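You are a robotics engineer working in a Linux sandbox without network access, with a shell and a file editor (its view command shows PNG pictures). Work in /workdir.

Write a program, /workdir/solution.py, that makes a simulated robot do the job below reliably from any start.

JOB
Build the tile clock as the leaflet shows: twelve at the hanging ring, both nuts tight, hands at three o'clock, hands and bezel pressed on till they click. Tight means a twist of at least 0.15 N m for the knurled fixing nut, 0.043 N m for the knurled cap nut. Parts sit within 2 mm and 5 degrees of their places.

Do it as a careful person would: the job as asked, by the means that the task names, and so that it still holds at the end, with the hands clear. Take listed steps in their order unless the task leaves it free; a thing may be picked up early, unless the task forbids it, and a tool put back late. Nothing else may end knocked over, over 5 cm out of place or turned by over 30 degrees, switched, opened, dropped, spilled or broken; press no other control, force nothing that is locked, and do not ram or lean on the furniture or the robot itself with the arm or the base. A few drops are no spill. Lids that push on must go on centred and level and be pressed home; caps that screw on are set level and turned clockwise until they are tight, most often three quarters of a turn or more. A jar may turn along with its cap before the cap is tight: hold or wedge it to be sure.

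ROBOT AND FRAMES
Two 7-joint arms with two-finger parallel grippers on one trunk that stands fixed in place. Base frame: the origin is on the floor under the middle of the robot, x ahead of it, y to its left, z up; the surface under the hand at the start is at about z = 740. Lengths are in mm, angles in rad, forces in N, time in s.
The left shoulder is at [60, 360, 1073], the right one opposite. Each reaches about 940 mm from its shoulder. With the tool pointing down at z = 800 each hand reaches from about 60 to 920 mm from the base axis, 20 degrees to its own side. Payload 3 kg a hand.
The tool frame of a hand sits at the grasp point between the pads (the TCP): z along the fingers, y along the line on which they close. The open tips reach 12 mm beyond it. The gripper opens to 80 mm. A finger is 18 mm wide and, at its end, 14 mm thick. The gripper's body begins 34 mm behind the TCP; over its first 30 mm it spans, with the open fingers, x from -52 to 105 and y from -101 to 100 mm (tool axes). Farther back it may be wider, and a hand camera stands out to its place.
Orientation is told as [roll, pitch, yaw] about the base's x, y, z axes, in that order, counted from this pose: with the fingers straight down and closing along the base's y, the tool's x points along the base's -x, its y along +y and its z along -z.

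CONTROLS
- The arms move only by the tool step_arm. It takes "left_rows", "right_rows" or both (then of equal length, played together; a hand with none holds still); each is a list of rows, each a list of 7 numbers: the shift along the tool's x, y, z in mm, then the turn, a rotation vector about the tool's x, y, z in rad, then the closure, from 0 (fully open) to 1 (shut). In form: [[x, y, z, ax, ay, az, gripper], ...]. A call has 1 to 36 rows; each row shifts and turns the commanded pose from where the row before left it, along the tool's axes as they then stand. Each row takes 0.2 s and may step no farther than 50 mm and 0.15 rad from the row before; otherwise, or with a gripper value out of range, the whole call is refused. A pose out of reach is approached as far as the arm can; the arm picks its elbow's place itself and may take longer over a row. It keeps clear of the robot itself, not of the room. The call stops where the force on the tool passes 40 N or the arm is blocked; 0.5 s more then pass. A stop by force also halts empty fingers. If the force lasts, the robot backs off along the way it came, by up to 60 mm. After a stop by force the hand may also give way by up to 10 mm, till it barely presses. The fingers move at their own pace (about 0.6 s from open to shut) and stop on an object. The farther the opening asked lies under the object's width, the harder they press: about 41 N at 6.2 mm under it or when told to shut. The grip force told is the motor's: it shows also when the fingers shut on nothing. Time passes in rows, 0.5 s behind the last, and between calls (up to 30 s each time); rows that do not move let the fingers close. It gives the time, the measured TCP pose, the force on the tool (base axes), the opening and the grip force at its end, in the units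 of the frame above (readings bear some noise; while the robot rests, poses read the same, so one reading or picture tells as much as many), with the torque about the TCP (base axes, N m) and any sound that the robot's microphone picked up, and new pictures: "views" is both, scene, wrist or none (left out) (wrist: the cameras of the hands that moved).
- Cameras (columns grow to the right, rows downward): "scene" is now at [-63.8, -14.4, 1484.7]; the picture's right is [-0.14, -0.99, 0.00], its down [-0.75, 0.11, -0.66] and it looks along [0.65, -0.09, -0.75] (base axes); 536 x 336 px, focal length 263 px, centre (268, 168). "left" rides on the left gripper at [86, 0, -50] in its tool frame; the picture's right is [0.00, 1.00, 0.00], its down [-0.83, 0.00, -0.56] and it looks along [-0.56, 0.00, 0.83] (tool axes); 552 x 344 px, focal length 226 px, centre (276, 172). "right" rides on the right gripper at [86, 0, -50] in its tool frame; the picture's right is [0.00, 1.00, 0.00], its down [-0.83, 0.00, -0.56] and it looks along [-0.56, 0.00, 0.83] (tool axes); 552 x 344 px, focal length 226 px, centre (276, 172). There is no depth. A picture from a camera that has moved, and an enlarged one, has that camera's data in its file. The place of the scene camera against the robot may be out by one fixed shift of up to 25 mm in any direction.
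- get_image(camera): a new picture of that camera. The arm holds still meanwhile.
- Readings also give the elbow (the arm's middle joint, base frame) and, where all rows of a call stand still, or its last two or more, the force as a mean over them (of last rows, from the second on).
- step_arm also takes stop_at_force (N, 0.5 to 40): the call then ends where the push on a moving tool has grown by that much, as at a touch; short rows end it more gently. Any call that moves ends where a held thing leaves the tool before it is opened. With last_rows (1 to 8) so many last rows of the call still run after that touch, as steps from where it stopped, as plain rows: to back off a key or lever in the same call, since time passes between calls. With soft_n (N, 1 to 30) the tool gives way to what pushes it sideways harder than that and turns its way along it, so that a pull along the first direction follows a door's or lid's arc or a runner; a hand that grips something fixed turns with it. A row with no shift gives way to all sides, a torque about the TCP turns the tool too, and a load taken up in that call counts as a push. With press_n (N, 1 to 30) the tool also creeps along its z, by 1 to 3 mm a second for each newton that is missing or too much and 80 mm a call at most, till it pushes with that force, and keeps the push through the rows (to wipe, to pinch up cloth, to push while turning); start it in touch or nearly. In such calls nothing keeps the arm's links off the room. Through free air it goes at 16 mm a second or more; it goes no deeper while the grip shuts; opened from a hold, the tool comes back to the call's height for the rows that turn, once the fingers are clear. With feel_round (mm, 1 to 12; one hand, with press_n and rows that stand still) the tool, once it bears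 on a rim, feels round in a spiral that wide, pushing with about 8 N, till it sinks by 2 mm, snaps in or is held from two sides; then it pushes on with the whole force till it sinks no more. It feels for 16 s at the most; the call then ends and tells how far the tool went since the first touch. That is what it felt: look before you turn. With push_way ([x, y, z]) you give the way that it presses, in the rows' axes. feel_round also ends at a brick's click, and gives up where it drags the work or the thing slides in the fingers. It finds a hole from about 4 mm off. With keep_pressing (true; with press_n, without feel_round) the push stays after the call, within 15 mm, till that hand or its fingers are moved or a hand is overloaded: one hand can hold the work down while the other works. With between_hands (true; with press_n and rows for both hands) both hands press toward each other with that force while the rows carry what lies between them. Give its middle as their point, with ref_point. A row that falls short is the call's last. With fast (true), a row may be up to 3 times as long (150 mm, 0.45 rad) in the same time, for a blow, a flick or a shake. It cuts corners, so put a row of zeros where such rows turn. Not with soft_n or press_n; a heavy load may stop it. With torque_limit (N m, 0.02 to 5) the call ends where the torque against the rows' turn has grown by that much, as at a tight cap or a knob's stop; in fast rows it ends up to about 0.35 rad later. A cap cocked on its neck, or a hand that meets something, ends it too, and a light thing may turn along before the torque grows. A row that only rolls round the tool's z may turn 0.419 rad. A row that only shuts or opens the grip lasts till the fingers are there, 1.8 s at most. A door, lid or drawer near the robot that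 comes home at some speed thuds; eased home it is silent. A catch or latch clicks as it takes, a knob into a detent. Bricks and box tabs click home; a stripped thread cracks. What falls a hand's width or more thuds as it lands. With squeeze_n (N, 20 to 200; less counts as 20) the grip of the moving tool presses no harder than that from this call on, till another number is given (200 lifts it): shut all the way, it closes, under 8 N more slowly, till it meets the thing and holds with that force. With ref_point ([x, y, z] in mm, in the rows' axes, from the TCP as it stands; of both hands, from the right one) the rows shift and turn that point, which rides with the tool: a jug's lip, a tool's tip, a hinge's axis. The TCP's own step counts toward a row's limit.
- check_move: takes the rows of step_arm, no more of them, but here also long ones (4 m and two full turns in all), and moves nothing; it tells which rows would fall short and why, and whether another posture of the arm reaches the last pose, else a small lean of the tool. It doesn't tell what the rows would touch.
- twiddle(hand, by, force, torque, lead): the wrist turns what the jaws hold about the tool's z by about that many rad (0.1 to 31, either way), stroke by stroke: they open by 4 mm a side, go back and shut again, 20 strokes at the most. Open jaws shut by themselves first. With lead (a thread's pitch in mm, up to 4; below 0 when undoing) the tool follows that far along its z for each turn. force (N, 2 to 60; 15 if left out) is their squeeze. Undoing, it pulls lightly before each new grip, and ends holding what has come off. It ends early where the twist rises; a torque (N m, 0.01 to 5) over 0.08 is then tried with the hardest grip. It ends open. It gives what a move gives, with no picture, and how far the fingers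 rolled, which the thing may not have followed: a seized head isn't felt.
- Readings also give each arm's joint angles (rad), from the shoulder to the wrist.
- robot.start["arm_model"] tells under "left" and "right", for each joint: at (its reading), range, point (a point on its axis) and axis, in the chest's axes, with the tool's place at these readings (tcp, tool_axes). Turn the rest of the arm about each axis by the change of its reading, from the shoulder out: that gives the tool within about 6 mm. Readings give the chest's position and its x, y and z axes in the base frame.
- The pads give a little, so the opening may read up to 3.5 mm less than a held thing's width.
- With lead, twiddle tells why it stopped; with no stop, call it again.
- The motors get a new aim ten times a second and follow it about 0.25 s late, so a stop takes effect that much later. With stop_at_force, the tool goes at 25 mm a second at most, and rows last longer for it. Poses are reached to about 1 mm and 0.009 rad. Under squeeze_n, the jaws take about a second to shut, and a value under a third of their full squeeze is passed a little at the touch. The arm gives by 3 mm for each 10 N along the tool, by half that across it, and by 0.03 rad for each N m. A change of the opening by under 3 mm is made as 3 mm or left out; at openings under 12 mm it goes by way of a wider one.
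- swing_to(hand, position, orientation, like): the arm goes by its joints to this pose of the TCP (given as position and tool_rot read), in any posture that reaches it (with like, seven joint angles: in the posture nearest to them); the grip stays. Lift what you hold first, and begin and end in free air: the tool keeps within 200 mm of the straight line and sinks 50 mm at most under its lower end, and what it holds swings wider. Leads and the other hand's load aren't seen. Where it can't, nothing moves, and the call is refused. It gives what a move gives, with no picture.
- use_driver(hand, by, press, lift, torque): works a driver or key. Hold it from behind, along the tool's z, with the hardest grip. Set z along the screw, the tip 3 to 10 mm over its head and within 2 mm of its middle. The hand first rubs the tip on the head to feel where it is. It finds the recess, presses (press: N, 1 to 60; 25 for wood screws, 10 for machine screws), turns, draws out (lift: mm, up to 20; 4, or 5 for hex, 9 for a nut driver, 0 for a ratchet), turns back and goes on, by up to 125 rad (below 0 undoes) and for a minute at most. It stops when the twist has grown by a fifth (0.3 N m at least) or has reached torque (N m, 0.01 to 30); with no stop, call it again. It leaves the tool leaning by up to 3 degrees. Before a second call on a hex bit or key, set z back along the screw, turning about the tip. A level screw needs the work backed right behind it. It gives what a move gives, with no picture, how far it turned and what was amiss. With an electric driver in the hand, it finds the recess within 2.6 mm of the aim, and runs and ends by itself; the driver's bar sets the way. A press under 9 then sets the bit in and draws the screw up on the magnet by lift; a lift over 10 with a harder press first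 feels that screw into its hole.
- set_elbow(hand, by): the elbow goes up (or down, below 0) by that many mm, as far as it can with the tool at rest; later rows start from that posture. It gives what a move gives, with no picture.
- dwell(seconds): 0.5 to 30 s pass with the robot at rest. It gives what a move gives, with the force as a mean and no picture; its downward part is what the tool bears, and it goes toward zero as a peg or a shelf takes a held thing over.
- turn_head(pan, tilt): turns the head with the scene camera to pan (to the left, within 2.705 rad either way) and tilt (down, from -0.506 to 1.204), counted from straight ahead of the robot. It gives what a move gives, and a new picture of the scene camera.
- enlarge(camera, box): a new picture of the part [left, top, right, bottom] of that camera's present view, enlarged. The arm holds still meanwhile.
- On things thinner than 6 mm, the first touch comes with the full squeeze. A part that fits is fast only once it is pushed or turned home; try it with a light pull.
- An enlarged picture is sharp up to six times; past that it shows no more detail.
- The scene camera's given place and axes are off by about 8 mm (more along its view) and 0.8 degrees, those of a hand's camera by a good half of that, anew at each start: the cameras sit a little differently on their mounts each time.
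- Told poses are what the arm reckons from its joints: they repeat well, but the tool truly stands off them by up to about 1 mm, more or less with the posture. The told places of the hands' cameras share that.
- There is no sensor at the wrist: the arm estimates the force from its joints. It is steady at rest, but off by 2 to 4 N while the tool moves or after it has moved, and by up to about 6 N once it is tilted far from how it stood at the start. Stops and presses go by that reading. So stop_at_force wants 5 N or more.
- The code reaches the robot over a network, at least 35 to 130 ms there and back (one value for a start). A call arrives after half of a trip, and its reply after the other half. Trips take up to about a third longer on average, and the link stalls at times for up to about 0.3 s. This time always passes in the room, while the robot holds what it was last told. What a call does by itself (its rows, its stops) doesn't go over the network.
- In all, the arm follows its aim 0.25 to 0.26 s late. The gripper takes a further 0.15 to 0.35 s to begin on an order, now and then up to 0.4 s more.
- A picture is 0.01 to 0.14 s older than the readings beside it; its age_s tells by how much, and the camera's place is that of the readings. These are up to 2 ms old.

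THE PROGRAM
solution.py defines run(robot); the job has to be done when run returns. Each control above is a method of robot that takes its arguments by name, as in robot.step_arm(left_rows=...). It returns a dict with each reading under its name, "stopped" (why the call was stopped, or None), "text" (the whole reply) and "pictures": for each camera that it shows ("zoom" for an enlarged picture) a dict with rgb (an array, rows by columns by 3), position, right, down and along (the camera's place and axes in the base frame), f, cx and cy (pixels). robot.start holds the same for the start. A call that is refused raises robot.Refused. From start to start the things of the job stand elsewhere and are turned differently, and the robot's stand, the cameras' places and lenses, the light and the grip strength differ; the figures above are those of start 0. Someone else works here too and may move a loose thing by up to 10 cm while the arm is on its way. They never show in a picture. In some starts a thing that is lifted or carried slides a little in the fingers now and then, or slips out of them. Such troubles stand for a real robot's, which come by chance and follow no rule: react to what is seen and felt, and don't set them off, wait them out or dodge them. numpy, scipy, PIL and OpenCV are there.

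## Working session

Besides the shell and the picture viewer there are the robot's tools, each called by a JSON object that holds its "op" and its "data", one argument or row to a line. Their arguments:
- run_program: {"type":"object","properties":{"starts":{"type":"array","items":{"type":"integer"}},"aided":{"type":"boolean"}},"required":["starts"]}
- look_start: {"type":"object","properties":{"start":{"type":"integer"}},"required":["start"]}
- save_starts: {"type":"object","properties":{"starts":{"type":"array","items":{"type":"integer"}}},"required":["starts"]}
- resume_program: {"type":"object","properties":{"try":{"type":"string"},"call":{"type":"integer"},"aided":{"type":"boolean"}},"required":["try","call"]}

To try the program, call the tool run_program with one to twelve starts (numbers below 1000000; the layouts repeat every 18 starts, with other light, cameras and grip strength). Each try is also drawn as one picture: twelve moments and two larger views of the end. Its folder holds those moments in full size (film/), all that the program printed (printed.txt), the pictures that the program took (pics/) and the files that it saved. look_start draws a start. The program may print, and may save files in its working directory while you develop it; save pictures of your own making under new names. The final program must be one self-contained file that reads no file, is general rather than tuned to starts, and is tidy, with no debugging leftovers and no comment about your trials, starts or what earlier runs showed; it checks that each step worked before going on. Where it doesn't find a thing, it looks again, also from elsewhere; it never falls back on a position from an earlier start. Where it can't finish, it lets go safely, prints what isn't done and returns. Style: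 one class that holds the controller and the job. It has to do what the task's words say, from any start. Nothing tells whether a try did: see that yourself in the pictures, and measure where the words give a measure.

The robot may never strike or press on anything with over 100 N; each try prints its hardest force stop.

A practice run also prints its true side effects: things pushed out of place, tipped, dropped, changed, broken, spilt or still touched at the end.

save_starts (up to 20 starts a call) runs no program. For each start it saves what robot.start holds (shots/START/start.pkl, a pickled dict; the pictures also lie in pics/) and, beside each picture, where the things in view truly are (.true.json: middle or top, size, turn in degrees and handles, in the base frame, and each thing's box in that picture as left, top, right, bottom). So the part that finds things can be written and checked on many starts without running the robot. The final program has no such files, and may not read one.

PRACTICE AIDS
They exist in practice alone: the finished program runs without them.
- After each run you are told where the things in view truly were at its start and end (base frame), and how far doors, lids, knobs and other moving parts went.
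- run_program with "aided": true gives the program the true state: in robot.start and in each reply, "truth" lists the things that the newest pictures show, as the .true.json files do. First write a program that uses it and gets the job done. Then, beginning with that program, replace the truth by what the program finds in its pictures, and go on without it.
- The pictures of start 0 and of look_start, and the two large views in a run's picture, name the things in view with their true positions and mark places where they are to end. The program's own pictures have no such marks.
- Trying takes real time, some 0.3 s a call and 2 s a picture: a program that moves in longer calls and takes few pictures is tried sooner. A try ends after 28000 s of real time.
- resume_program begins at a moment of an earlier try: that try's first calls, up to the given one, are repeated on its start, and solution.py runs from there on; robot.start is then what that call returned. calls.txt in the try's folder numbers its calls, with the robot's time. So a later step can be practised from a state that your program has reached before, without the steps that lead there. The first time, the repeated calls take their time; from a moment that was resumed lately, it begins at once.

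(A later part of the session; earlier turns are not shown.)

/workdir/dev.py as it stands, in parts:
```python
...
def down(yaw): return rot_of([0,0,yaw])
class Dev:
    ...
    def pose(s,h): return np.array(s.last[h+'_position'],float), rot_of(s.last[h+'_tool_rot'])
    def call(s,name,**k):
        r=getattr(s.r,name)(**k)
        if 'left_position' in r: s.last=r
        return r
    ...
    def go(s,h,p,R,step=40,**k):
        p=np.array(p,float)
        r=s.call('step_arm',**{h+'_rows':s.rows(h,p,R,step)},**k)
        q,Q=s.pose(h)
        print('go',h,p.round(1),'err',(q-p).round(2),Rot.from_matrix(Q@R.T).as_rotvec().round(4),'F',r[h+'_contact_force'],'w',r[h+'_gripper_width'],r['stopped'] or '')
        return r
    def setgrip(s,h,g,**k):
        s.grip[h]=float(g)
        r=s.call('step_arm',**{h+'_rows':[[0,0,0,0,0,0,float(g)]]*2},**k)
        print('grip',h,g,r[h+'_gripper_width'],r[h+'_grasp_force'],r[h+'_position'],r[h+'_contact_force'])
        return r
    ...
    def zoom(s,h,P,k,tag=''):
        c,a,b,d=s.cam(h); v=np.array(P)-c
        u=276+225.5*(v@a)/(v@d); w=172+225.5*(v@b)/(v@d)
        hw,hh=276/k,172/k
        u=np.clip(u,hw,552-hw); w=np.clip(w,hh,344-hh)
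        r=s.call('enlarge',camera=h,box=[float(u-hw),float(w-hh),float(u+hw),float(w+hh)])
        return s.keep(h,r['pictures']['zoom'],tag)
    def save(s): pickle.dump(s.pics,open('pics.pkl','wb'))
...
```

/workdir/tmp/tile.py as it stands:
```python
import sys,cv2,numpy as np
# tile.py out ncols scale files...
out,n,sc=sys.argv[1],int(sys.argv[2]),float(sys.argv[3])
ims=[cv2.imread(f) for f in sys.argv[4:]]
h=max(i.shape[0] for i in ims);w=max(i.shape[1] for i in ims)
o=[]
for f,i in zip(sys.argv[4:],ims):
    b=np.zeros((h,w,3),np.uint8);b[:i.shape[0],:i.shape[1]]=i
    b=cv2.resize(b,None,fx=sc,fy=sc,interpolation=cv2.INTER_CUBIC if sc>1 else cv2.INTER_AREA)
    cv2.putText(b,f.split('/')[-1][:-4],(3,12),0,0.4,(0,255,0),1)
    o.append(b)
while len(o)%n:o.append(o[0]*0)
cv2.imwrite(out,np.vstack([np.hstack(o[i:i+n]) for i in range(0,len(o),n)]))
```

```bash
cd /workdir; grep -v '^\.$' $(ls -d runs/* | tail -1)/printed.txt
```

```text
go right [ 600. -250.  880.] err [ 0.  -0.3  0.3] [0.002 0.    0.002] F [0.5, 1.0, 1.4] w 80.0 
arrive [600.0, -250.3, 880.3] [0.002, 0.0, 0.002] [0.5, 1.0, 1.4] 1.6 [0.223, 0.3, -0.023, 2.218, 0.016, 0.625, 0.188]
dwell [599.7, -250.3, 880.1] [0.0, 0.0, 0.0] [0.1, 1.3, 1.8] 3.1 [0.225, 0.298, -0.024, 2.22, 0.012, 0.623, 0.192]
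zero [599.6, -250.2, 880.1] [0.0, 0.0, 0.0] [-0.1, 1.1, 1.9] 3.9 [0.225, 0.298, -0.024, 2.22, 0.012, 0.623, 0.192]
zero [599.6, -250.3, 880.1] [0.0, 0.0, 0.0] [0.1, 1.1, 1.7] 4.7 [0.225, 0.298, -0.024, 2.22, 0.012, 0.623, 0.192]
zero [599.6, -250.2, 880.1] [0.0, 0.0, 0.0] [0.0, 1.2, 1.8] 5.5 [0.225, 0.298, -0.024, 2.22, 0.012, 0.623, 0.192]
x+.25 [599.6, -250.2, 880.1] [0.0, 0.0, 0.0] [0.0, 1.2, 1.6] 6.2 [0.225, 0.298, -0.024, 2.22, 0.012, 0.623, 0.192]
x+.25 [599.6, -250.3, 880.1] [0.0, 0.0, 0.0] [0.0, 1.1, 1.7] 7.0 [0.225, 0.298, -0.024, 2.22, 0.012, 0.623, 0.192]
x+.25 [600.7, -250.4, 879.8] [0.0, 0.0, 0.0] [-0.5, 0.6, 1.1] 7.8 [0.225, 0.3, -0.024, 2.217, 0.012, 0.623, 0.19]
x+.25 [600.7, -250.4, 879.8] [0.0, 0.0, 0.0] [-0.5, 0.6, 1.1] 8.6 [0.225, 0.3, -0.024, 2.217, 0.012, 0.623, 0.19]
x+.25 [600.7, -250.4, 879.8] [0.0, 0.0, 0.0] [-0.3, 0.7, 1.0] 9.3 [0.225, 0.3, -0.024, 2.217, 0.012, 0.623, 0.19]
x+.25 [600.7, -250.4, 879.8] [0.0, 0.0, 0.0] [-0.4, 0.8, 1.1] 10.1 [0.225, 0.3, -0.024, 2.217, 0.012, 0.623, 0.19]
x+.25 [600.7, -250.4, 879.8] [0.0, 0.0, 0.0] [-0.6, 0.8, 1.1] 10.9 [0.225, 0.3, -0.024, 2.217, 0.012, 0.623, 0.19]
x+.25 [601.7, -250.5, 880.1] [0.0, 0.0, 0.0] [-0.6, 0.3, 0.6] 11.7 [0.225, 0.304, -0.024, 2.213, 0.012, 0.625, 0.19]
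x-.25 [601.6, -250.5, 880.1] [0.0, 0.0, 0.0] [-0.5, 0.3, 0.6] 12.4 [0.225, 0.304, -0.024, 2.213, 0.012, 0.625, 0.19]
x-.25 [600.9, -250.4, 880.2] [0.0, 0.0, 0.0] [-1.4, 1.6, 0.5] 13.2 [0.225, 0.3, -0.024, 2.217, 0.012, 0.623, 0.192]
x-.25 [600.9, -250.5, 880.1] [0.0, 0.0, 0.0] [-1.5, 1.6, 0.3] 14.0 [0.225, 0.3, -0.024, 2.217, 0.012, 0.623, 0.19]
x-.25 [600.9, -250.5, 880.1] [0.0, 0.0, 0.0] [-1.6, 1.5, 0.1] 14.7 [0.225, 0.3, -0.024, 2.217, 0.012, 0.623, 0.19]
x-.25 [600.9, -250.5, 880.1] [0.0, 0.0, 0.0] [-1.3, 1.4, 0.2] 15.5 [0.225, 0.3, -0.024, 2.217, 0.012, 0.623, 0.19]
x-.25 [600.9, -250.5, 880.1] [0.0, 0.0, 0.0] [-1.4, 1.5, 0.2] 16.3 [0.225, 0.3, -0.024, 2.217, 0.012, 0.623, 0.19]
x-.25 [599.8, -250.3, 880.1] [0.0, 0.0, 0.0] [0.2, 1.2, 0.6] 17.0 [0.225, 0.298, -0.024, 2.22, 0.012, 0.621, 0.192]
x-.25 [599.8, -250.3, 880.1] [0.0, 0.0, 0.0] [0.4, 1.3, 0.4] 17.8 [0.225, 0.298, -0.024, 2.22, 0.012, 0.623, 0.192]
y+.3 [599.8, -250.4, 880.1] [0.0, 0.0, 0.0] [0.1, 1.3, 0.4] 18.6 [0.225, 0.298, -0.024, 2.22, 0.012, 0.623, 0.192]
y+.3 [600.0, -249.3, 880.0] [0.0, 0.0, 0.0] [-0.4, 0.4, 0.4] 19.4 [0.227, 0.298, -0.024, 2.22, 0.012, 0.623, 0.194]
y+.3 [600.0, -249.3, 880.0] [0.0, 0.0, 0.0] [-0.2, 0.2, 0.3] 20.1 [0.227, 0.298, -0.024, 2.22, 0.012, 0.623, 0.194]
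y+.3 [600.0, -249.3, 880.0] [0.0, 0.0, 0.0] [-0.4, 0.3, 0.3] 20.9 [0.227, 0.298, -0.024, 2.22, 0.012, 0.623, 0.194]
y+.3 [600.0, -249.3, 880.0] [0.0, 0.0, 0.0] [-0.3, 0.4, 0.2] 21.7 [0.227, 0.298, -0.024, 2.22, 0.012, 0.623, 0.194]
y+.3 [600.0, -248.4, 879.9] [0.0, 0.0, 0.0] [0.3, 0.7, 1.0] 22.4 [0.229, 0.3, -0.023, 2.218, 0.01, 0.623, 0.195]
z-5 [599.9, -248.3, 874.6] [0.0, 0.0, 0.0] [-0.4, 1.8, 2.9] 23.2 [0.227, 0.311, -0.023, 2.218, 0.012, 0.613, 0.195]
z-5 [600.1, -248.0, 869.8] [0.0, 0.0, 0.0] [-0.5, 0.8, 2.7] 24.0 [0.227, 0.321, -0.023, 2.218, 0.012, 0.6, 0.195]
z-5 [600.3, -247.9, 865.0] [0.0, -0.002, 0.0] [-1.3, 0.6, 1.8] 24.8 [0.227, 0.332, -0.023, 2.218, 0.012, 0.59, 0.195]
z-5 [599.9, -248.0, 859.2] [0.0, 0.0, 0.0] [-1.0, 1.6, 1.7] 25.5 [0.227, 0.344, -0.021, 2.218, 0.012, 0.579, 0.194]
z+5 [599.9, -248.2, 864.7] [0.0, -0.002, 0.0] [0.7, -0.1, 0.5] 26.3 [0.227, 0.332, -0.023, 2.22, 0.012, 0.588, 0.195]
z+5 [599.9, -248.2, 869.5] [0.0, 0.0, 0.0] [0.3, 1.7, 0.0] 27.1 [0.227, 0.321, -0.023, 2.22, 0.012, 0.6, 0.195]
z+5 [599.7, -248.3, 874.7] [0.0, 0.0, 0.0] [0.0, 1.3, -0.6] 27.8 [0.227, 0.311, -0.023, 2.22, 0.01, 0.611, 0.195]
z+5 [600.0, -248.3, 879.8] [0.0, -0.002, 0.0] [0.6, 1.3, -0.7] 28.6 [0.227, 0.3, -0.023, 2.22, 0.01, 0.621, 0.195]
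z-5 slow [599.7, -248.4, 874.9] [0.0, 0.0, 0.0] [-0.9, 1.5, 0.9] 30.2 [0.227, 0.311, -0.023, 2.22, 0.01, 0.613, 0.195]
z-5 slow [600.0, -248.3, 870.0] [0.0, 0.0, 0.0] [-1.8, 1.3, 1.8] 31.8 [0.227, 0.321, -0.021, 2.22, 0.012, 0.6, 0.195]
z-5 slow [600.0, -248.4, 864.4] [0.0, 0.0, 0.0] [-1.0, 1.3, 1.5] 33.3 [0.225, 0.333, -0.021, 2.218, 0.012, 0.59, 0.195]
yaw [599.9, -248.4, 864.5] [0.0, 0.0, 0.0] [-1.0, 1.2, 1.6] 34.1 [0.225, 0.333, -0.021, 2.22, 0.012, 0.59, 0.195]
yaw [600.0, -248.4, 864.5] [0.0, 0.0, -0.009] [-1.6, 2.4, 1.8] 34.9 [0.227, 0.332, -0.023, 2.22, 0.012, 0.59, 0.202]
yaw [600.0, -248.4, 864.5] [0.0, 0.0, -0.009] [-1.6, 2.3, 1.7] 35.6 [0.227, 0.332, -0.023, 2.22, 0.012, 0.59, 0.202]
yaw [600.0, -248.4, 864.5] [0.0, 0.0, -0.009] [-1.6, 2.3, 1.5] 36.4 [0.227, 0.332, -0.023, 2.22, 0.012, 0.59, 0.202]
yaw [600.0, -248.4, 864.5] [0.0, 0.0, -0.017] [-1.0, 1.5, 1.5] 37.2 [0.229, 0.332, -0.024, 2.22, 0.014, 0.59, 0.211]
dwell [600.0, -248.4, 864.5] [0.0, 0.0, -0.017] [-1.2, 1.7, 1.7] 38.8 [0.229, 0.332, -0.024, 2.22, 0.014, 0.59, 0.211]
```

```bash
cd /workdir; cat > solution.py <<'E'
import sys,os; sys.path.insert(0,'/workdir')
from dev import *
def run(robot):
    d=Dev(robot)
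    h='right'
    out=open('log.txt','w')
    d.go(h,[600,-250,880],down(0))
    def seq(name,row,n,key=lambda:d.last[h+'_position']):
        L=[]
        for i in range(n):
            d.call('step_arm',right_rows=[row]); L.append(key())
        print(name,file=out)
        for k in range(3): print('  ',' '.join(str(x[k]) for x in L),file=out)
    seq('x+.1',[-.1,0,0,0,0,0,0],45)
    seq('z-.2',[0,0,.2,0,0,0,0],25)
    d.go(h,[600,-250,880],down(0.6))
    seq('toolx .2',[.2,0,0,0,0,0,0],25)
    seq('yaw',[0,0,0,0,0,.002,0],20,lambda:d.last[h+'_tool_rot'])
    seq('pitch',[0,0,0,0,.002,0,0],15,lambda:d.last[h+'_tool_rot'])
    seq('0.7',[0,.7,0,0,0,0,0],10)
    out.close()
E
```

```text
(no output)
```

{"op": "run_program", "data": {
  "starts": [0],
  "aided": true
}}

```text
start 0: the program ran to its end; ended at 111 s after 142 calls; force stops 0; side effects: none; picture: runs/006_start0/film.png
truly, at the start (base frame, mm): round walnut clock case middle [574.0, -77.0, 770.0], turned -97.0 degrees; hour one tile middle [549.0, -252.0, 745.0], turned -66.0 degrees; hour two tile middle [512.0, -338.0, 745.0], turned -39.0 degrees; hour three tile middle [767.0, -30.0, 745.0], turned -116.0 degrees; hour four tile middle [649.0, -255.0, 745.0], turned -110.0 degrees; hour five tile middle [716.0, -389.0, 745.0], turned -154.0 degrees; hour six tile middle [682.0, 110.0, 745.0], turned 139.0 degrees; hour seven tile middle [775.0, -158.0, 745.0], turned -83.0 degrees; hour eight tile middle [815.0, 240.0, 745.0], turned -103.0 degrees; hour nine tile middle [611.0, -352.0, 745.0], turned -71.0 degrees; hour ten tile middle [567.0, 131.0, 745.0], turned -56.0 degrees; hour eleven tile middle [456.0, 100.0, 745.0], turned 19.0 degrees; hour twelve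 tile middle [645.0, 237.0, 745.0], turned 84.0 degrees; blue centre disc middle [522.0, 375.0, 760.0], turned -86.0 degrees; thick steel washer middle [519.0, 313.0, 758.0], turned -86.0 degrees; knurled fixing nut middle [567.0, 316.0, 757.0], turned -86.0 degrees
truly, at the end (base frame, mm): round walnut clock case middle [574.0, -77.0, 770.0], turned -97.0 degrees; hour one tile middle [549.0, -252.0, 745.0], turned -66.0 degrees; hour two tile middle [512.0, -338.0, 745.0], turned -39.0 degrees; hour three tile middle [767.0, -30.0, 745.0], turned -116.0 degrees; hour four tile middle [649.0, -255.0, 745.0], turned -110.0 degrees; hour five tile middle [716.0, -389.0, 745.0], turned -154.0 degrees; hour six tile middle [682.0, 110.0, 745.0], turned 139.0 degrees; hour seven tile middle [775.0, -158.0, 745.0], turned -83.0 degrees; hour eight tile middle [815.0, 240.0, 745.0], turned -103.0 degrees; hour nine tile middle [611.0, -352.0, 745.0], turned -71.0 degrees; hour ten tile middle [567.0, 131.0, 745.0], turned -56.0 degrees; hour eleven tile middle [456.0, 100.0, 745.0], turned 19.0 degrees; hour twelve tile middle [645.0, 237.0, 745.0], turned 84.0 degrees; blue centre disc middle [522.0, 375.0, 760.0], turned -86.0 degrees; thick steel washer middle [519.0, 313.0, 758.0], turned -86.0 degrees; knurled fixing nut middle [567.0, 316.0, 757.0], turned -86.0 degrees
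go right [ 600. -250.  880.] err [ 0.  -0.3  0.3] [0.002 0.    0.002] F [0.5, 1.0, 1.4] w 80.0 
go right [ 600. -250.  880.] err [ 0.8  0.  -0.2] [-0.0016 -0.0011  0.006 ] F [-0.4, 0.1, 1.0] w 80.0
```

```bash
cd /workdir; cat $(ls -d runs/* | tail -1)/log.txt
```

```text
x+.1
   599.6 599.7 599.6 599.6 599.6 600.6 600.6 600.6 600.6 600.6 600.6 600.6 600.6 600.6 600.6 601.7 601.6 601.6 601.6 601.6 601.6 601.6 601.6 601.6 601.6 601.6 602.7 602.7 602.7 602.7 602.7 602.7 602.7 602.7 602.7 603.9 603.9 603.8 603.8 603.8 603.8 603.8 603.8 603.9 603.8
   -250.3 -250.3 -250.2 -250.3 -250.2 -250.4 -250.4 -250.4 -250.4 -250.4 -250.4 -250.4 -250.4 -250.4 -250.4 -250.4 -250.4 -250.4 -250.4 -250.4 -250.4 -250.4 -250.4 -250.4 -250.4 -250.4 -250.7 -250.7 -250.7 -250.7 -250.7 -250.7 -250.7 -250.7 -250.7 -249.7 -249.8 -249.8 -249.8 -249.8 -249.8 -249.8 -249.8 -249.8 -249.8
   880.1 880.1 880.1 880.1 880.1 880.1 880.1 880.1 880.1 880.1 880.1 880.1 880.1 880.1 880.1 880.0 880.0 880.0 880.0 880.0 880.0 880.0 880.0 880.0 880.0 880.0 879.9 880.0 880.0 880.0 880.0 880.0 880.0 880.0 880.0 880.1 880.2 880.2 880.2 880.2 880.2 880.2 880.2 880.2 880.2
z-.2
   603.8 603.8 603.8 603.9 603.9 603.9 603.9 603.8 603.8 603.8 603.8 603.8 604.1 604.1 604.1 604.1 604.1 603.8 603.8 603.8 603.8 603.8 604.0 604.0 604.0
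   -249.8 -249.8 -249.7 -249.7 -249.7 -249.7 -249.7 -249.8 -249.8 -249.8 -249.8 -249.8 -249.8 -249.8 -249.8 -249.8 -249.8 -249.8 -249.8 -249.8 -249.8 -249.8 -249.8 -249.8 -249.8
   880.2 880.2 879.0 879.1 879.1 879.1 879.1 878.0 878.1 878.1 878.1 878.1 876.8 876.9 876.9 876.9 876.9 875.9 875.9 875.9 875.9 875.9 874.9 874.9 874.9
toolx .2
   600.8 599.9 599.8 599.8 599.8 599.8 598.7 598.8 598.8 598.8 598.8 598.8 598.8 597.6 597.5 597.5 597.5 597.5 597.5 597.5 596.5 596.5 596.5 596.5 596.5
   -250.0 -250.8 -250.5 -250.5 -250.5 -250.5 -251.2 -251.1 -251.2 -251.1 -251.2 -251.2 -251.1 -252.1 -252.1 -252.1 -252.1 -252.1 -252.1 -252.1 -253.0 -252.9 -252.9 -252.9 -252.9
   879.8 879.8 879.6 879.6 879.6 879.6 879.8 879.7 879.7 879.7 879.7 879.7 879.7 879.7 879.6 879.6 879.6 879.6 879.6 879.6 879.7 879.7 879.7 879.7 879.7
yaw
   -0.002 -0.002 -0.002 -0.002 -0.002 -0.002 -0.002 -0.002 -0.002 -0.002 -0.002 -0.002 -0.002 -0.002 -0.002 -0.002 -0.001 -0.001 -0.001 -0.001
   0.0 0.0 0.0 0.0 0.0 0.0 0.0 0.0 0.0 0.0 0.0 0.0 0.0 0.0 0.0 0.0 0.0 0.0 0.0 0.0
   0.602 0.602 0.593 0.593 0.593 0.593 0.585 0.585 0.585 0.585 0.585 0.576 0.576 0.576 0.576 0.565 0.567 0.567 0.567 0.567
pitch
   -0.001 -0.001 -0.001 0.003 0.003 0.003 -0.004 -0.004 -0.004 0.002 0.002 0.002 0.002 -0.005 -0.005
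   0.0 0.0 0.0 0.007 0.007 0.007 0.012 0.012 0.012 0.019 0.019 0.019 0.019 0.025 0.025
   0.567 0.567 0.567 0.559 0.559 0.559 0.558 0.558 0.558 0.559 0.559 0.559 0.559 0.559 0.559
0.7
   595.7 595.7 594.9 594.9 594.0 594.2 593.2 593.2 592.4 592.4
   -252.4 -252.4 -251.3 -251.4 -250.2 -249.3 -249.0 -249.0 -247.6 -247.7
   879.9 879.9 879.8 879.8 879.5 879.9 879.6 879.6 879.7 879.7
```

```bash
cd /workdir
cat >> dev.py <<'E'
def tilted(yaw,t):
    return down(yaw)@Rot.from_rotvec([0,-t,0]).as_matrix()
def campose(P,yaw,t,dist,elev):
    "TCP pose so that camera sees P from dist, elevation elev(deg), tool tilted by t"
    R=tilted(yaw,t); e=np.radians(elev)
    c=np.array(P)+dist*np.array([-np.cos(yaw)*np.cos(e),-np.sin(yaw)*np.cos(e),np.sin(e)])
    return c-R@[86,0,-50],R
def logto():
    import sys
    sys.stdout=open('log.txt','w',buffering=1)
E
cat > solution.py <<'E'
import sys,os; sys.path.insert(0,'/workdir')
from dev import *
def run(robot):
    logto()
    d=Dev(robot)
    h='left'
    a=np.radians(-86+90); U=np.array([np.cos(a),np.sin(a),0]); V=np.array([-np.sin(a),np.cos(a),0])
    W=np.array([519,313,758.])
    parts={'disc':np.array([522,375,760.]),'washer':W,'nut':np.array([567,316,757.]),'cap':W+U*96,'hour':W+U*90+V*75,'min':W+U*125+V*40}
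    B=W+U*70+V*35
    for yaw in (0,1.5,-1.5):
        d.go(h,[550,330,900],down(yaw/2))
        d.go(h,*campose(B,yaw,0,170,70))
        d.zoom(h,B,1.4,'board')
        for n,P in parts.items(): d.zoom(h,P,6 if n in('washer','nut','cap') else 3,n)
    d.go(h,[550,330,900],down(0))
    for yaw,names in ((0,('disc','washer')),(1.5,('washer','nut','cap')),(-0.9,('hour','min'))):
        for n in names:
            P=parts[n]
            p,R=campose(P,yaw,0.7,140,14)
            d.go(h,p+[0,0,60],R); d.go(h,p,R)
            d.zoom(h,P,6 if n in('washer','nut','cap') else 3,n)
            d.go(h,p+[0,0,60],R)
    d.go(h,[500,350,950],down(0))
    h='right'
    C=np.array([574,-77,780.])
    p,R=campose(C,0.3,0.7,170,6)
    d.go(h,p+[0,0,100],R); d.go(h,p,R)
    d.zoom(h,C,6,'shaft');d.zoom(h,C,1.5,'case');d.zoom(h,C+[-95,-30,-25],2,'caserim')
    d.go(h,p+[0,0,100],R)
    Z=np.array([570,-540,750.])
    for yaw in (0,-1.4):
        d.go(h,*campose(Z,yaw,0,260,70))
        d.zoom(h,Z,1.3,'bezel')
    p,R=campose(Z,0,0.7,220,12)
    d.go(h,p+[0,0,100],R); d.go(h,p,R)
    d.zoom(h,Z,1.3,'bezel');d.zoom(h,Z+[100,0,0],6,'bezelfar');d.zoom(h,Z+[-100,0,0],4,'bezelnear');d.zoom(h,Z+[0,100,0],6,'bezelside')
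    d.go(h,p+[0,0,100],R)
    d.go(h,[500,-400,900],down(0))
    for g in (0,.4,1):
        d.setgrip(h,g); p,R=d.pose(h); d.zoom(h,p,2 if g<1 else 5,'fingers')
    d.save()
E
```

```text
(no output)
```

{"op": "run_program", "data": {
  "starts": [0],
  "aided": true
}}

```text
start 0: the program ran to its end; ended at 80 s after 81 calls; force stops 0; side effects: none; picture: runs/007_start0/film.png
truly, at the start (base frame, mm): round walnut clock case middle [574.0, -77.0, 770.0], turned -97.0 degrees; hour one tile middle [549.0, -252.0, 745.0], turned -66.0 degrees; hour two tile middle [512.0, -338.0, 745.0], turned -39.0 degrees; hour three tile middle [767.0, -30.0, 745.0], turned -116.0 degrees; hour four tile middle [649.0, -255.0, 745.0], turned -110.0 degrees; hour five tile middle [716.0, -389.0, 745.0], turned -154.0 degrees; hour six tile middle [682.0, 110.0, 745.0], turned 139.0 degrees; hour seven tile middle [775.0, -158.0, 745.0], turned -83.0 degrees; hour eight tile middle [815.0, 240.0, 745.0], turned -103.0 degrees; hour nine tile middle [611.0, -352.0, 745.0], turned -71.0 degrees; hour ten tile middle [567.0, 131.0, 745.0], turned -56.0 degrees; hour eleven tile middle [456.0, 100.0, 745.0], turned 19.0 degrees; hour twelve tile middle [645.0, 237.0, 745.0], turned 84.0 degrees; blue centre disc middle [522.0, 375.0, 760.0], turned -86.0 degrees; thick steel washer middle [519.0, 313.0, 758.0], turned -86.0 degrees; knurled fixing nut middle [567.0, 316.0, 757.0], turned -86.0 degrees
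truly, at the end (base frame, mm): round walnut clock case middle [574.0, -77.0, 770.0], turned -97.0 degrees; hour one tile middle [549.0, -252.0, 745.0], turned -66.0 degrees; hour two tile middle [512.0, -338.0, 745.0], turned -39.0 degrees; hour three tile middle [767.0, -30.0, 745.0], turned -116.0 degrees; hour four tile middle [649.0, -255.0, 745.0], turned -110.0 degrees; hour five tile middle [716.0, -389.0, 745.0], turned -154.0 degrees; hour six tile middle [682.0, 110.0, 745.0], turned 139.0 degrees; hour seven tile middle [775.0, -158.0, 745.0], turned -83.0 degrees; hour eight tile middle [815.0, 240.0, 745.0], turned -103.0 degrees; hour nine tile middle [611.0, -352.0, 745.0], turned -71.0 degrees; hour ten tile middle [567.0, 131.0, 745.0], turned -56.0 degrees; hour eleven tile middle [456.0, 100.0, 745.0], turned 19.0 degrees; hour twelve tile middle [645.0, 237.0, 745.0], turned 84.0 degrees; blue centre disc middle [522.0, 375.0, 760.0], turned -86.0 degrees; thick steel washer middle [519.0, 313.0, 758.0], turned -86.0 degrees; knurled fixing nut middle [567.0, 316.0, 757.0], turned -86.0 degrees
```

```bash
cd /workdir; R=$(ls -d runs/* | tail -1); cut -c1-150 $R/log.txt | grep -v "w 80.0 $"; python3 tmp/tile.py tmp/a.png 3 1 $(ls $R/pics/*zoom.png | head -12);  python3 tmp/tile.py tmp/b.png 3 1 $(ls $R/pics/*zoom.png | tail -n +22 | head -9); python3 tmp/tile.py tmp/c.png 3 1 $(ls $R/pics/*zoom.png | tail -n +31)
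```

```text
go left [580.  423.7 869. ] err [ 10.38 -38.85   5.47] [-1.000e-04 -1.990e-02  5.607e-01] F [-1.2, 0.6, -1.9] w 80.0 stopped in row 16 (left hand): th
go left [580.  423.7 809. ] err [ 10.38 -52.15  59.77] [ 0.0016 -0.0217  0.4953] F [-0.6, 1.3, -1.1] w 80.0 stopped in row 2 (left hand): the arm was 
go left [580.  423.7 869. ] err [ 1.008e+01 -6.795e+01 -3.000e-02] [ 0.0066 -0.021   0.4466] F [1.7, 1.4, -2.6] w 80.0 stopped in row 2 (left hand): t
go left [617.4 391.3 869. ] err [-23.87 -36.27   0.77] [ 0.007  -0.0247  0.3962] F [-1.2, -0.4, -1.5] w 80.0 stopped in row 2 (left hand): the arm was
go left [617.4 391.3 809. ] err [-18.77 -49.37  53.27] [ 0.0103 -0.026   0.3284] F [-0.5, -0.8, -1.5] w 80.0 stopped in row 2 (left hand): the arm was
go left [617.4 391.3 869. ] err [-17.07 -60.67  -4.63] [ 0.0125 -0.0288  0.2876] F [0.2, 0.8, -1.2] w 80.0 stopped in row 2 (left hand): the arm was b
go left [500. 350. 950.] err [ 99.7 -20.9 -86.1] [-0.1913 -0.6983 -0.5959] F [-0.1, 1.1, -2.2] w 80.0 stopped in row 1 (left hand): the arm was blocke
grip right 0 80.0 0.0 [499.8, -399.8, 899.2] [-1.7, 1.2, 1.7]
grip right 0.4 48.0 0.1 [499.8, -400.0, 899.1] [-1.7, 1.3, 1.3]
grip right 1 0.0 28.4 [499.4, -399.9, 899.3] [0.4, 0.6, 0.5]
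```

View /workdir/tmp/a.png

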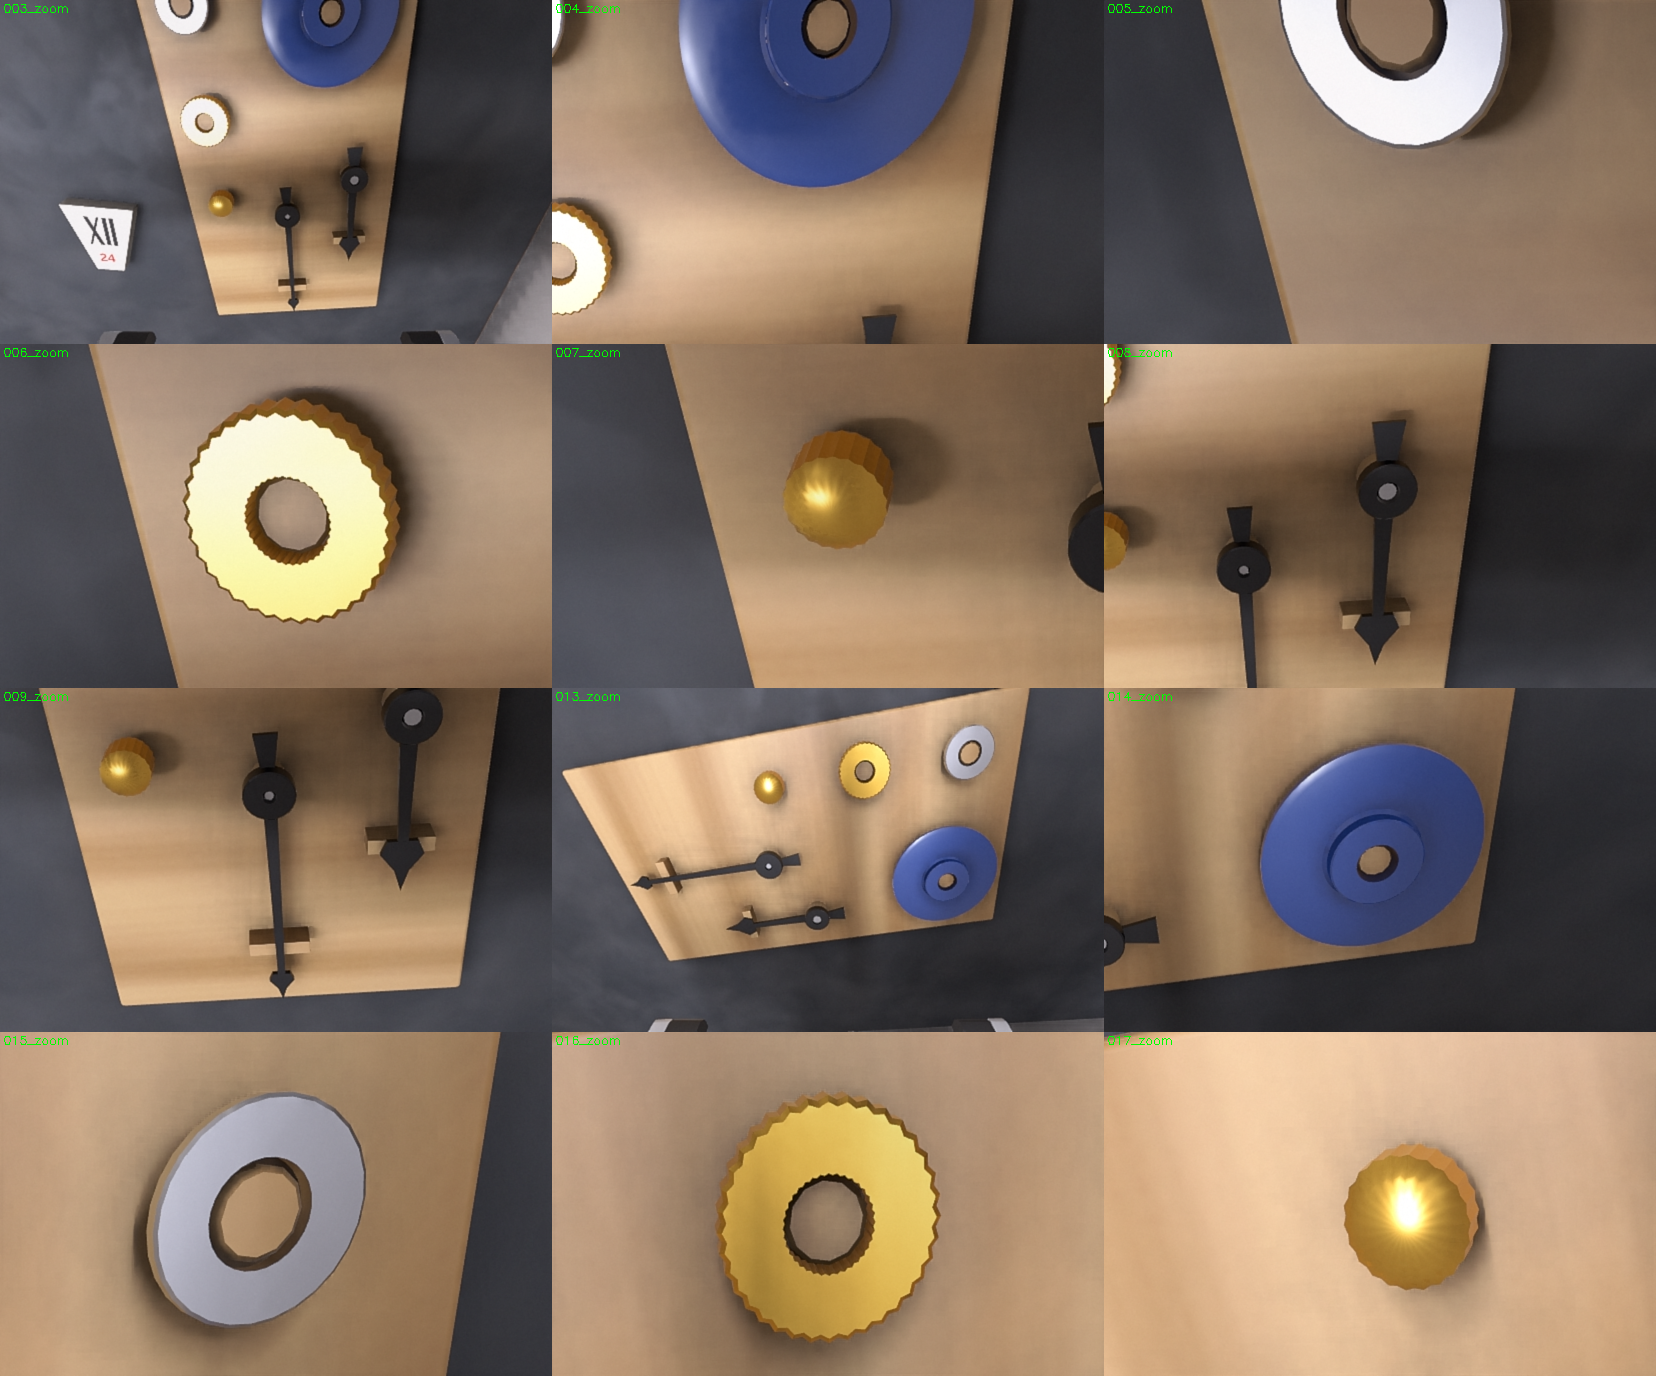

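View /workdir/tmp/b.png

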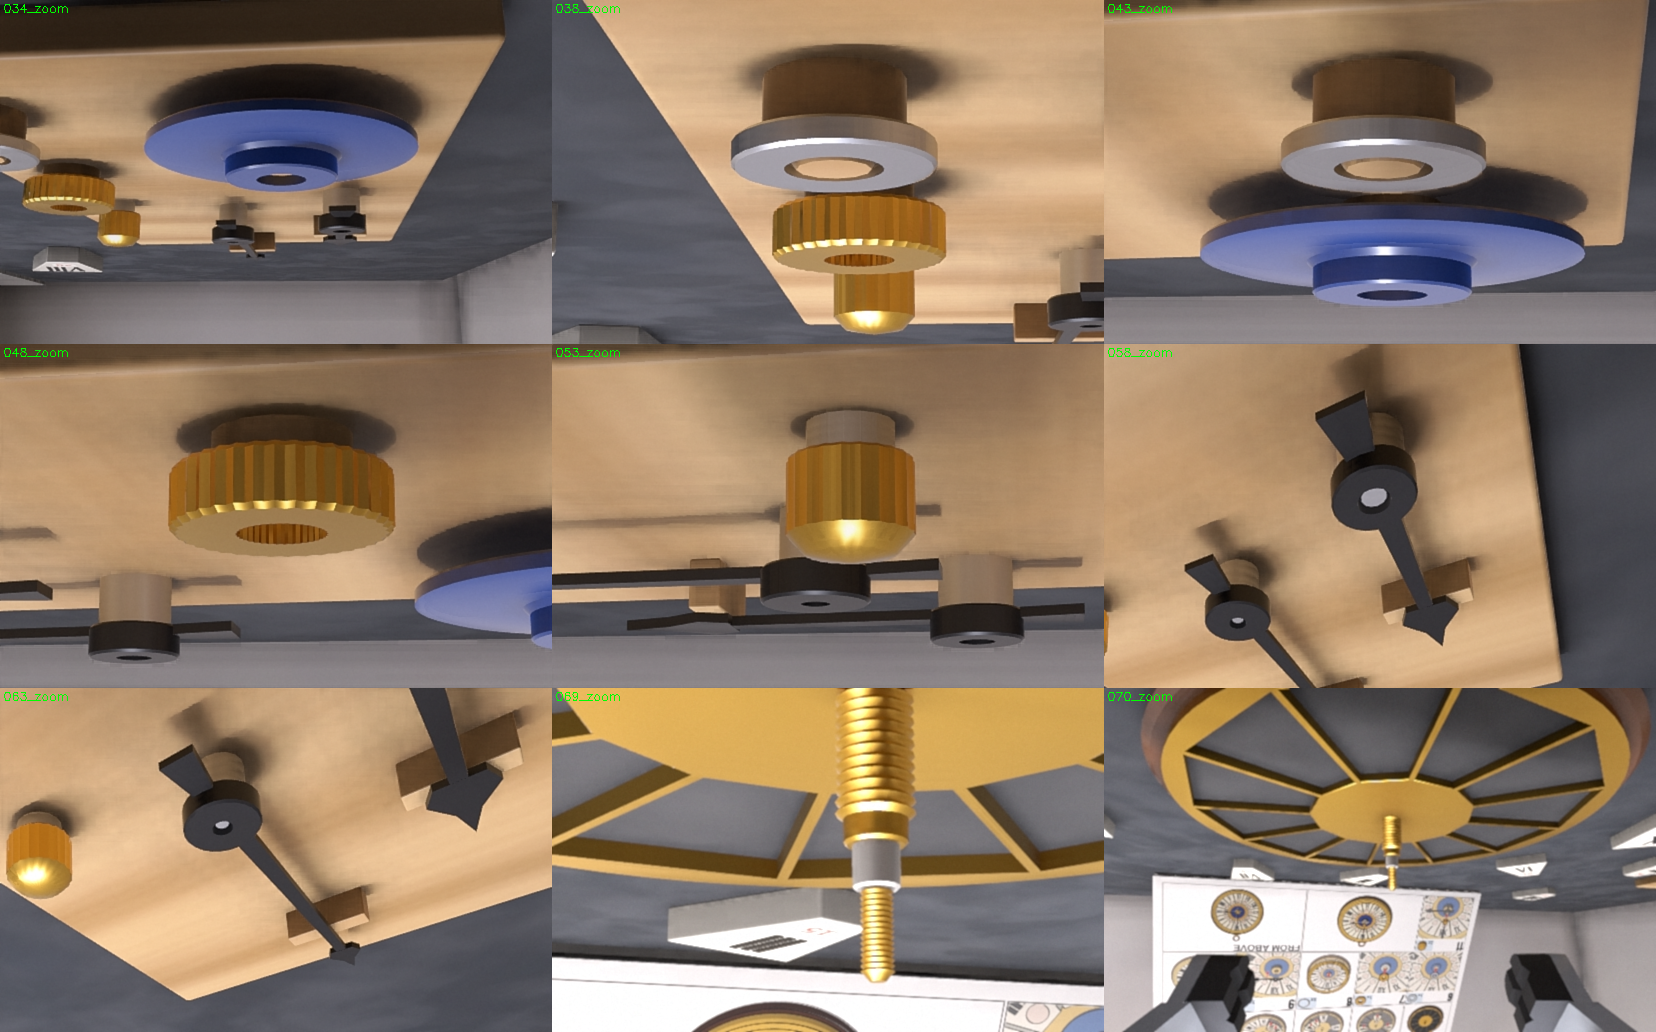

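View /workdir/tmp/c.png

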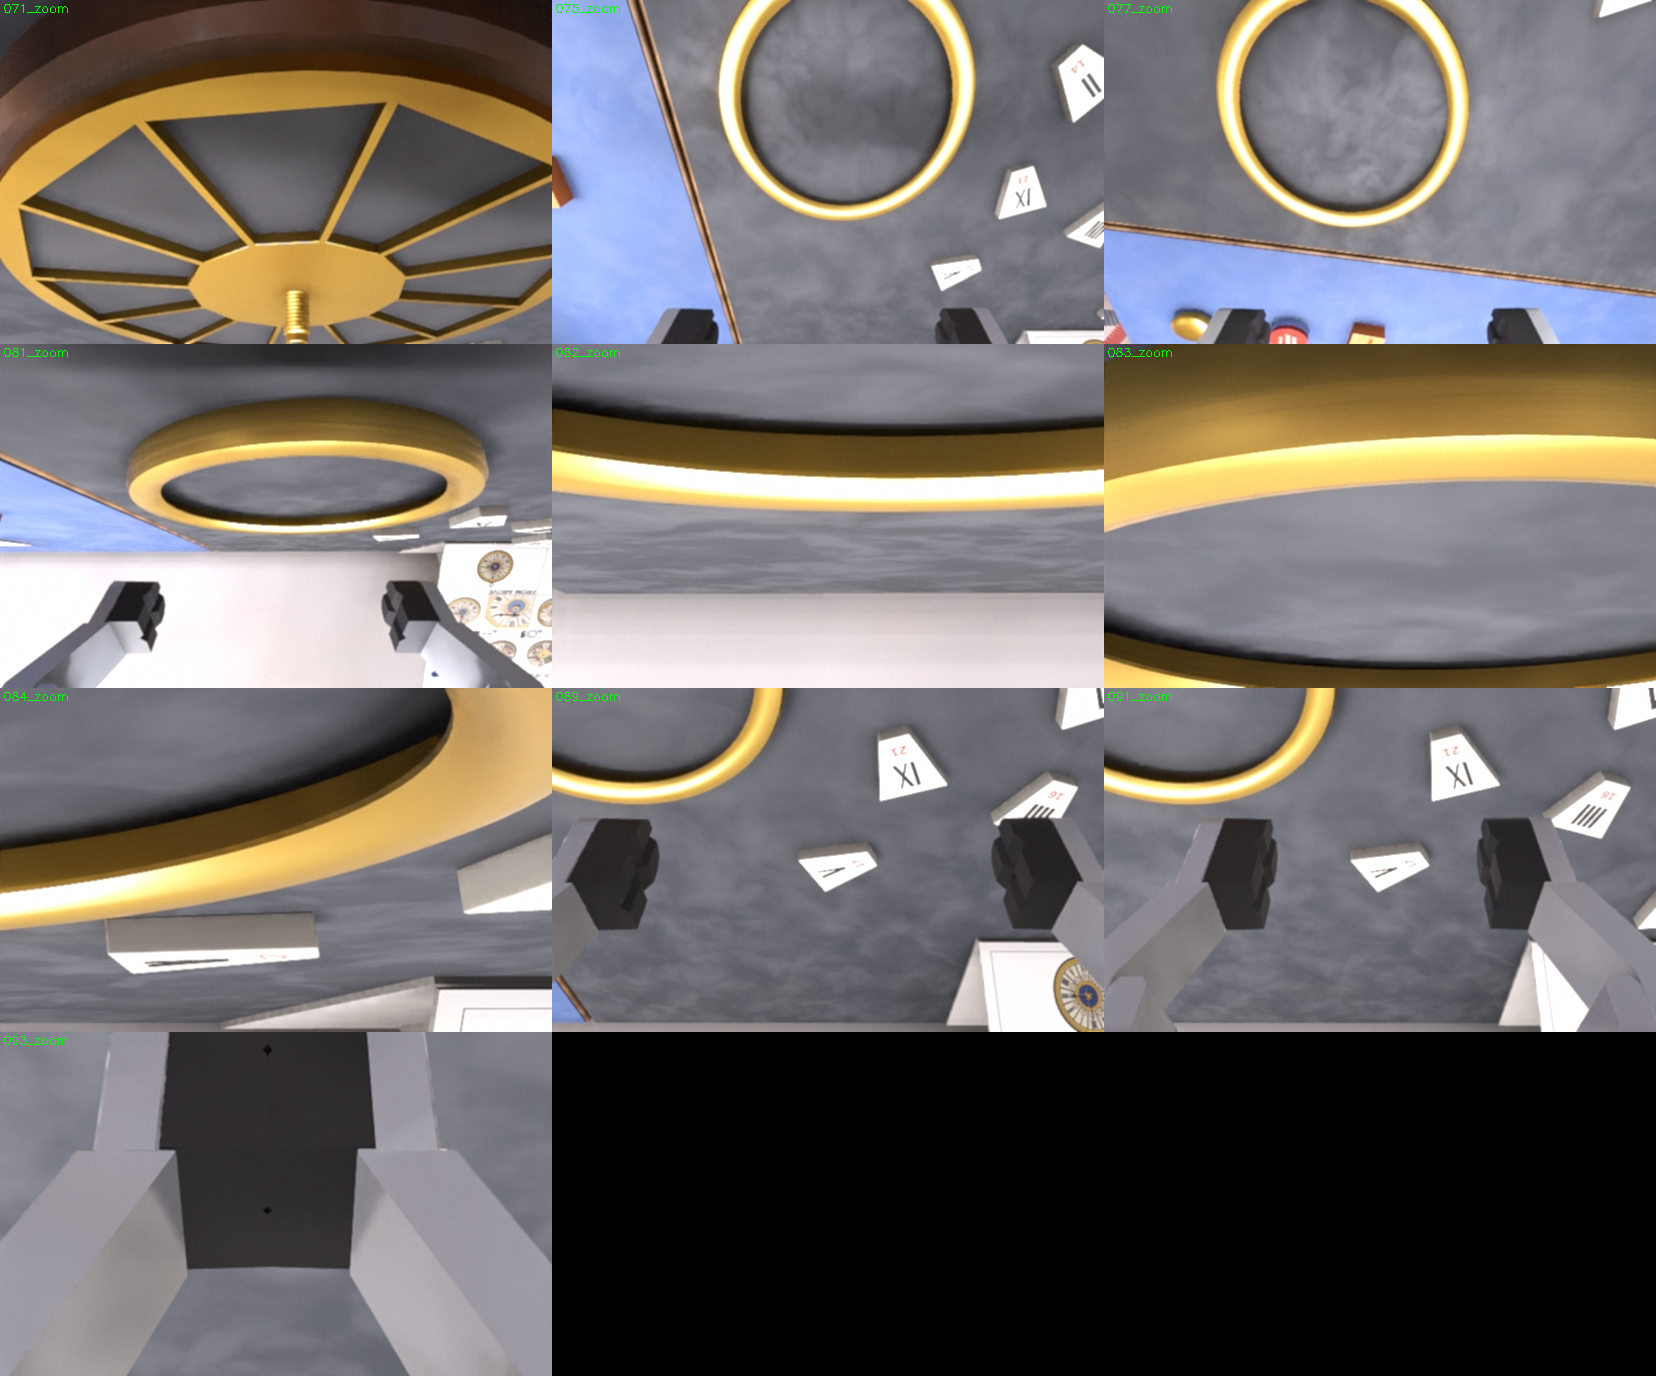

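```bash
cd /workdir; grep stopped runs/007_start0/log.txt | head -1
```

```text
go left [580.  423.7 869. ] err [ 10.38 -38.85   5.47] [-1.000e-04 -1.990e-02  5.607e-01] F [-1.2, 0.6, -1.9] w 80.0 stopped in row 16 (left hand): the arm was blocked (forearm on something outside); the commanded pose is now the measured one
```

```bash
cd /workdir
cat > vis.py <<'E'
import numpy as np, cv2, pickle
from scipy.spatial.transform import Rotation as Rot
from scipy.optimize import least_squares
from scipy.ndimage import map_coordinates, gaussian_filter
def Rz(a): return np.array([[np.cos(a),-np.sin(a),0],[np.sin(a),np.cos(a),0],[0,0,1]])
def campose(pic,c):
    A=np.array([pic['right'],pic['down'],pic['along']],float).T
    u,_,vt=np.linalg.svd(A);A=u@vt
    return np.array(pic['position'])+A@c[:3], A@Rot.from_rotvec(c[3:6]).as_matrix()
def proj(pic,c,P):
    o,A=campose(pic,c); q=(np.asarray(P)-o)@A
    return np.stack([pic['cx']+pic['f']*q[...,0]/q[...,2]-.5,pic['cy']+pic['f']*q[...,1]/q[...,2]-.5],-1)
def ray(pic,c,uv):
    o,A=campose(pic,c); uv=np.asarray(uv,float)
    d=np.stack([(uv[...,0]+.5-pic['cx'])/pic['f'],(uv[...,1]+.5-pic['cy'])/pic['f'],np.ones(uv.shape[:-1])],-1)@A.T
    return o,d
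def back(pic,c,uv,z):
    o,d=ray(pic,c,uv); return o+d*((z-o[2])/d[...,2])[...,None]
def ortho(pic,c,centre,z,half,res,yaw=0):
    g=np.arange(-half,half+1e-6,res); X,Y=np.meshgrid(g,-g)
    P=np.stack([X,Y,0*X],-1)@Rz(yaw).T+[centre[0],centre[1],z]
    uv=proj(pic,c,P).astype(np.float32)
    return cv2.remap(pic['rgb'],uv[...,0],uv[...,1],cv2.INTER_CUBIC)
def search(img,uv,n,rng,thr=4,signed=True):
    "strongest bright->dark edge along n"
    s=np.arange(-rng-1,rng+1.01,.5)
    pts=uv[:,None]+s[None,:,None]*n[:,None]
    v=map_coordinates(img,[pts[...,1],pts[...,0]],order=1,cval=np.nan)
    g=v[:,:-2]-v[:,2:]
    if not signed:g=abs(g)
    ok=~np.isnan(g).any(1); g=np.nan_to_num(g)
    i=np.clip(g.argmax(1),1,g.shape[1]-2); r=np.arange(len(g))
    a,b,c=g[r,i-1],g[r,i],g[r,i+1]
    off=s[1:-1][i]+.25*(a-c)/np.minimum(a-2*b+c,-1e-6)
    ok&=(b>thr)&(b>=a)&(b>=c)
    return uv+off[:,None]*n,ok
def poly(V,per,trim=.12):
    "samples and outward normals of ccw polygon"
    V=np.asarray(V,float);P=[];N=[]
    for a,b in zip(V,np.roll(V,-1,0)):
        t=np.linspace(trim,1-trim,per)[:,None]; d=(b-a)/np.linalg.norm(b-a)
        P.append(a+t*(b-a));N.append(np.tile([d[1],-d[0]],(per,1)))
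    return np.vstack(P),np.vstack(N)
def trap(ain,aout,s,half=np.radians(15)):
    w=lambda r:r*np.tan(half)-s/np.cos(half)
    return [[ain,-w(ain)],[aout,-w(aout)],[aout,w(aout)],[ain,w(ain)]]
def normals(pic,c,P,T,N):
    uv=proj(pic,c,P);t=proj(pic,c,P+.1*T)-uv;n=np.stack([t[:,1],-t[:,0]],1);n/=np.linalg.norm(n,axis=1)[:,None]
    n*=np.sign(((proj(pic,c,P+.1*N)-uv)*n).sum(1))[:,None]
    return uv,n
def draw(pic,c,P,sc=2,col=(0,255,0),im=None):
    if im is None: im=cv2.resize(pic['rgb'],None,fx=sc,fy=sc,interpolation=cv2.INTER_CUBIC)
    for u,v in (proj(pic,c,P)+.5)*sc-.5:
        if 0<=u<im.shape[1]-1 and 0<=v<im.shape[0]-1: im[int(round(v)),int(round(u))]=col
    return im
E
cat > tmp/cal1.py <<'E'
import sys; sys.path.insert(0,'/workdir')
from vis import *
pics=pickle.load(open('runs/004_start0/pics.pkl','rb'))
p7=pickle.load(open('runs/007_start0/pics.pkl','rb'))
for i,p in enumerate(p7): print(i,p['tag'],end='; ')
o=ortho(pics[2],np.zeros(6),[574,-77],762,130,.4,np.radians(-97))
def model(x):
    cx,cy,cz,yaw,ain,aout,s=x[:7]
    p,n=poly(trap(ain,aout,s),6)
    P=[];N=[]
    for k in range(12):
        R=Rz(yaw+k*np.pi/6)
        P.append(np.c_[p,0*p[:,0]]@R.T+[cx,cy,cz]);N.append(-np.c_[n,0*n[:,0]]@R.T)
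    P=np.vstack(P);N=np.vstack(N);return P,np.cross(N,[0,0,1]),N
cv2.imwrite('tmp/a.png',np.hstack([ortho(pics[k],np.zeros(6),[574,-77],762,130,.5,np.radians(-97)) for k in (2,4)])[:,:,::-1])
E
python3 tmp/cal1.py
```

```text
0 board; 1 disc; 2 washer; 3 nut; 4 cap; 5 hour; 6 min; 7 board; 8 disc; 9 washer; 10 nut; 11 cap; 12 hour; 13 min; 14 board; 15 disc; 16 washer; 17 nut; 18 cap; 19 hour; 20 min; 21 disc; 22 washer; 23 washer; 24 nut; 25 cap; 26 hour; 27 min; 28 shaft; 29 case; 30 caserim; 31 bezel; 32 bezel; 33 bezel; 34 bezelfar; 35 bezelnear; 36 bezelside; 37 fingers; 38 fingers; 39 fingers; 
```

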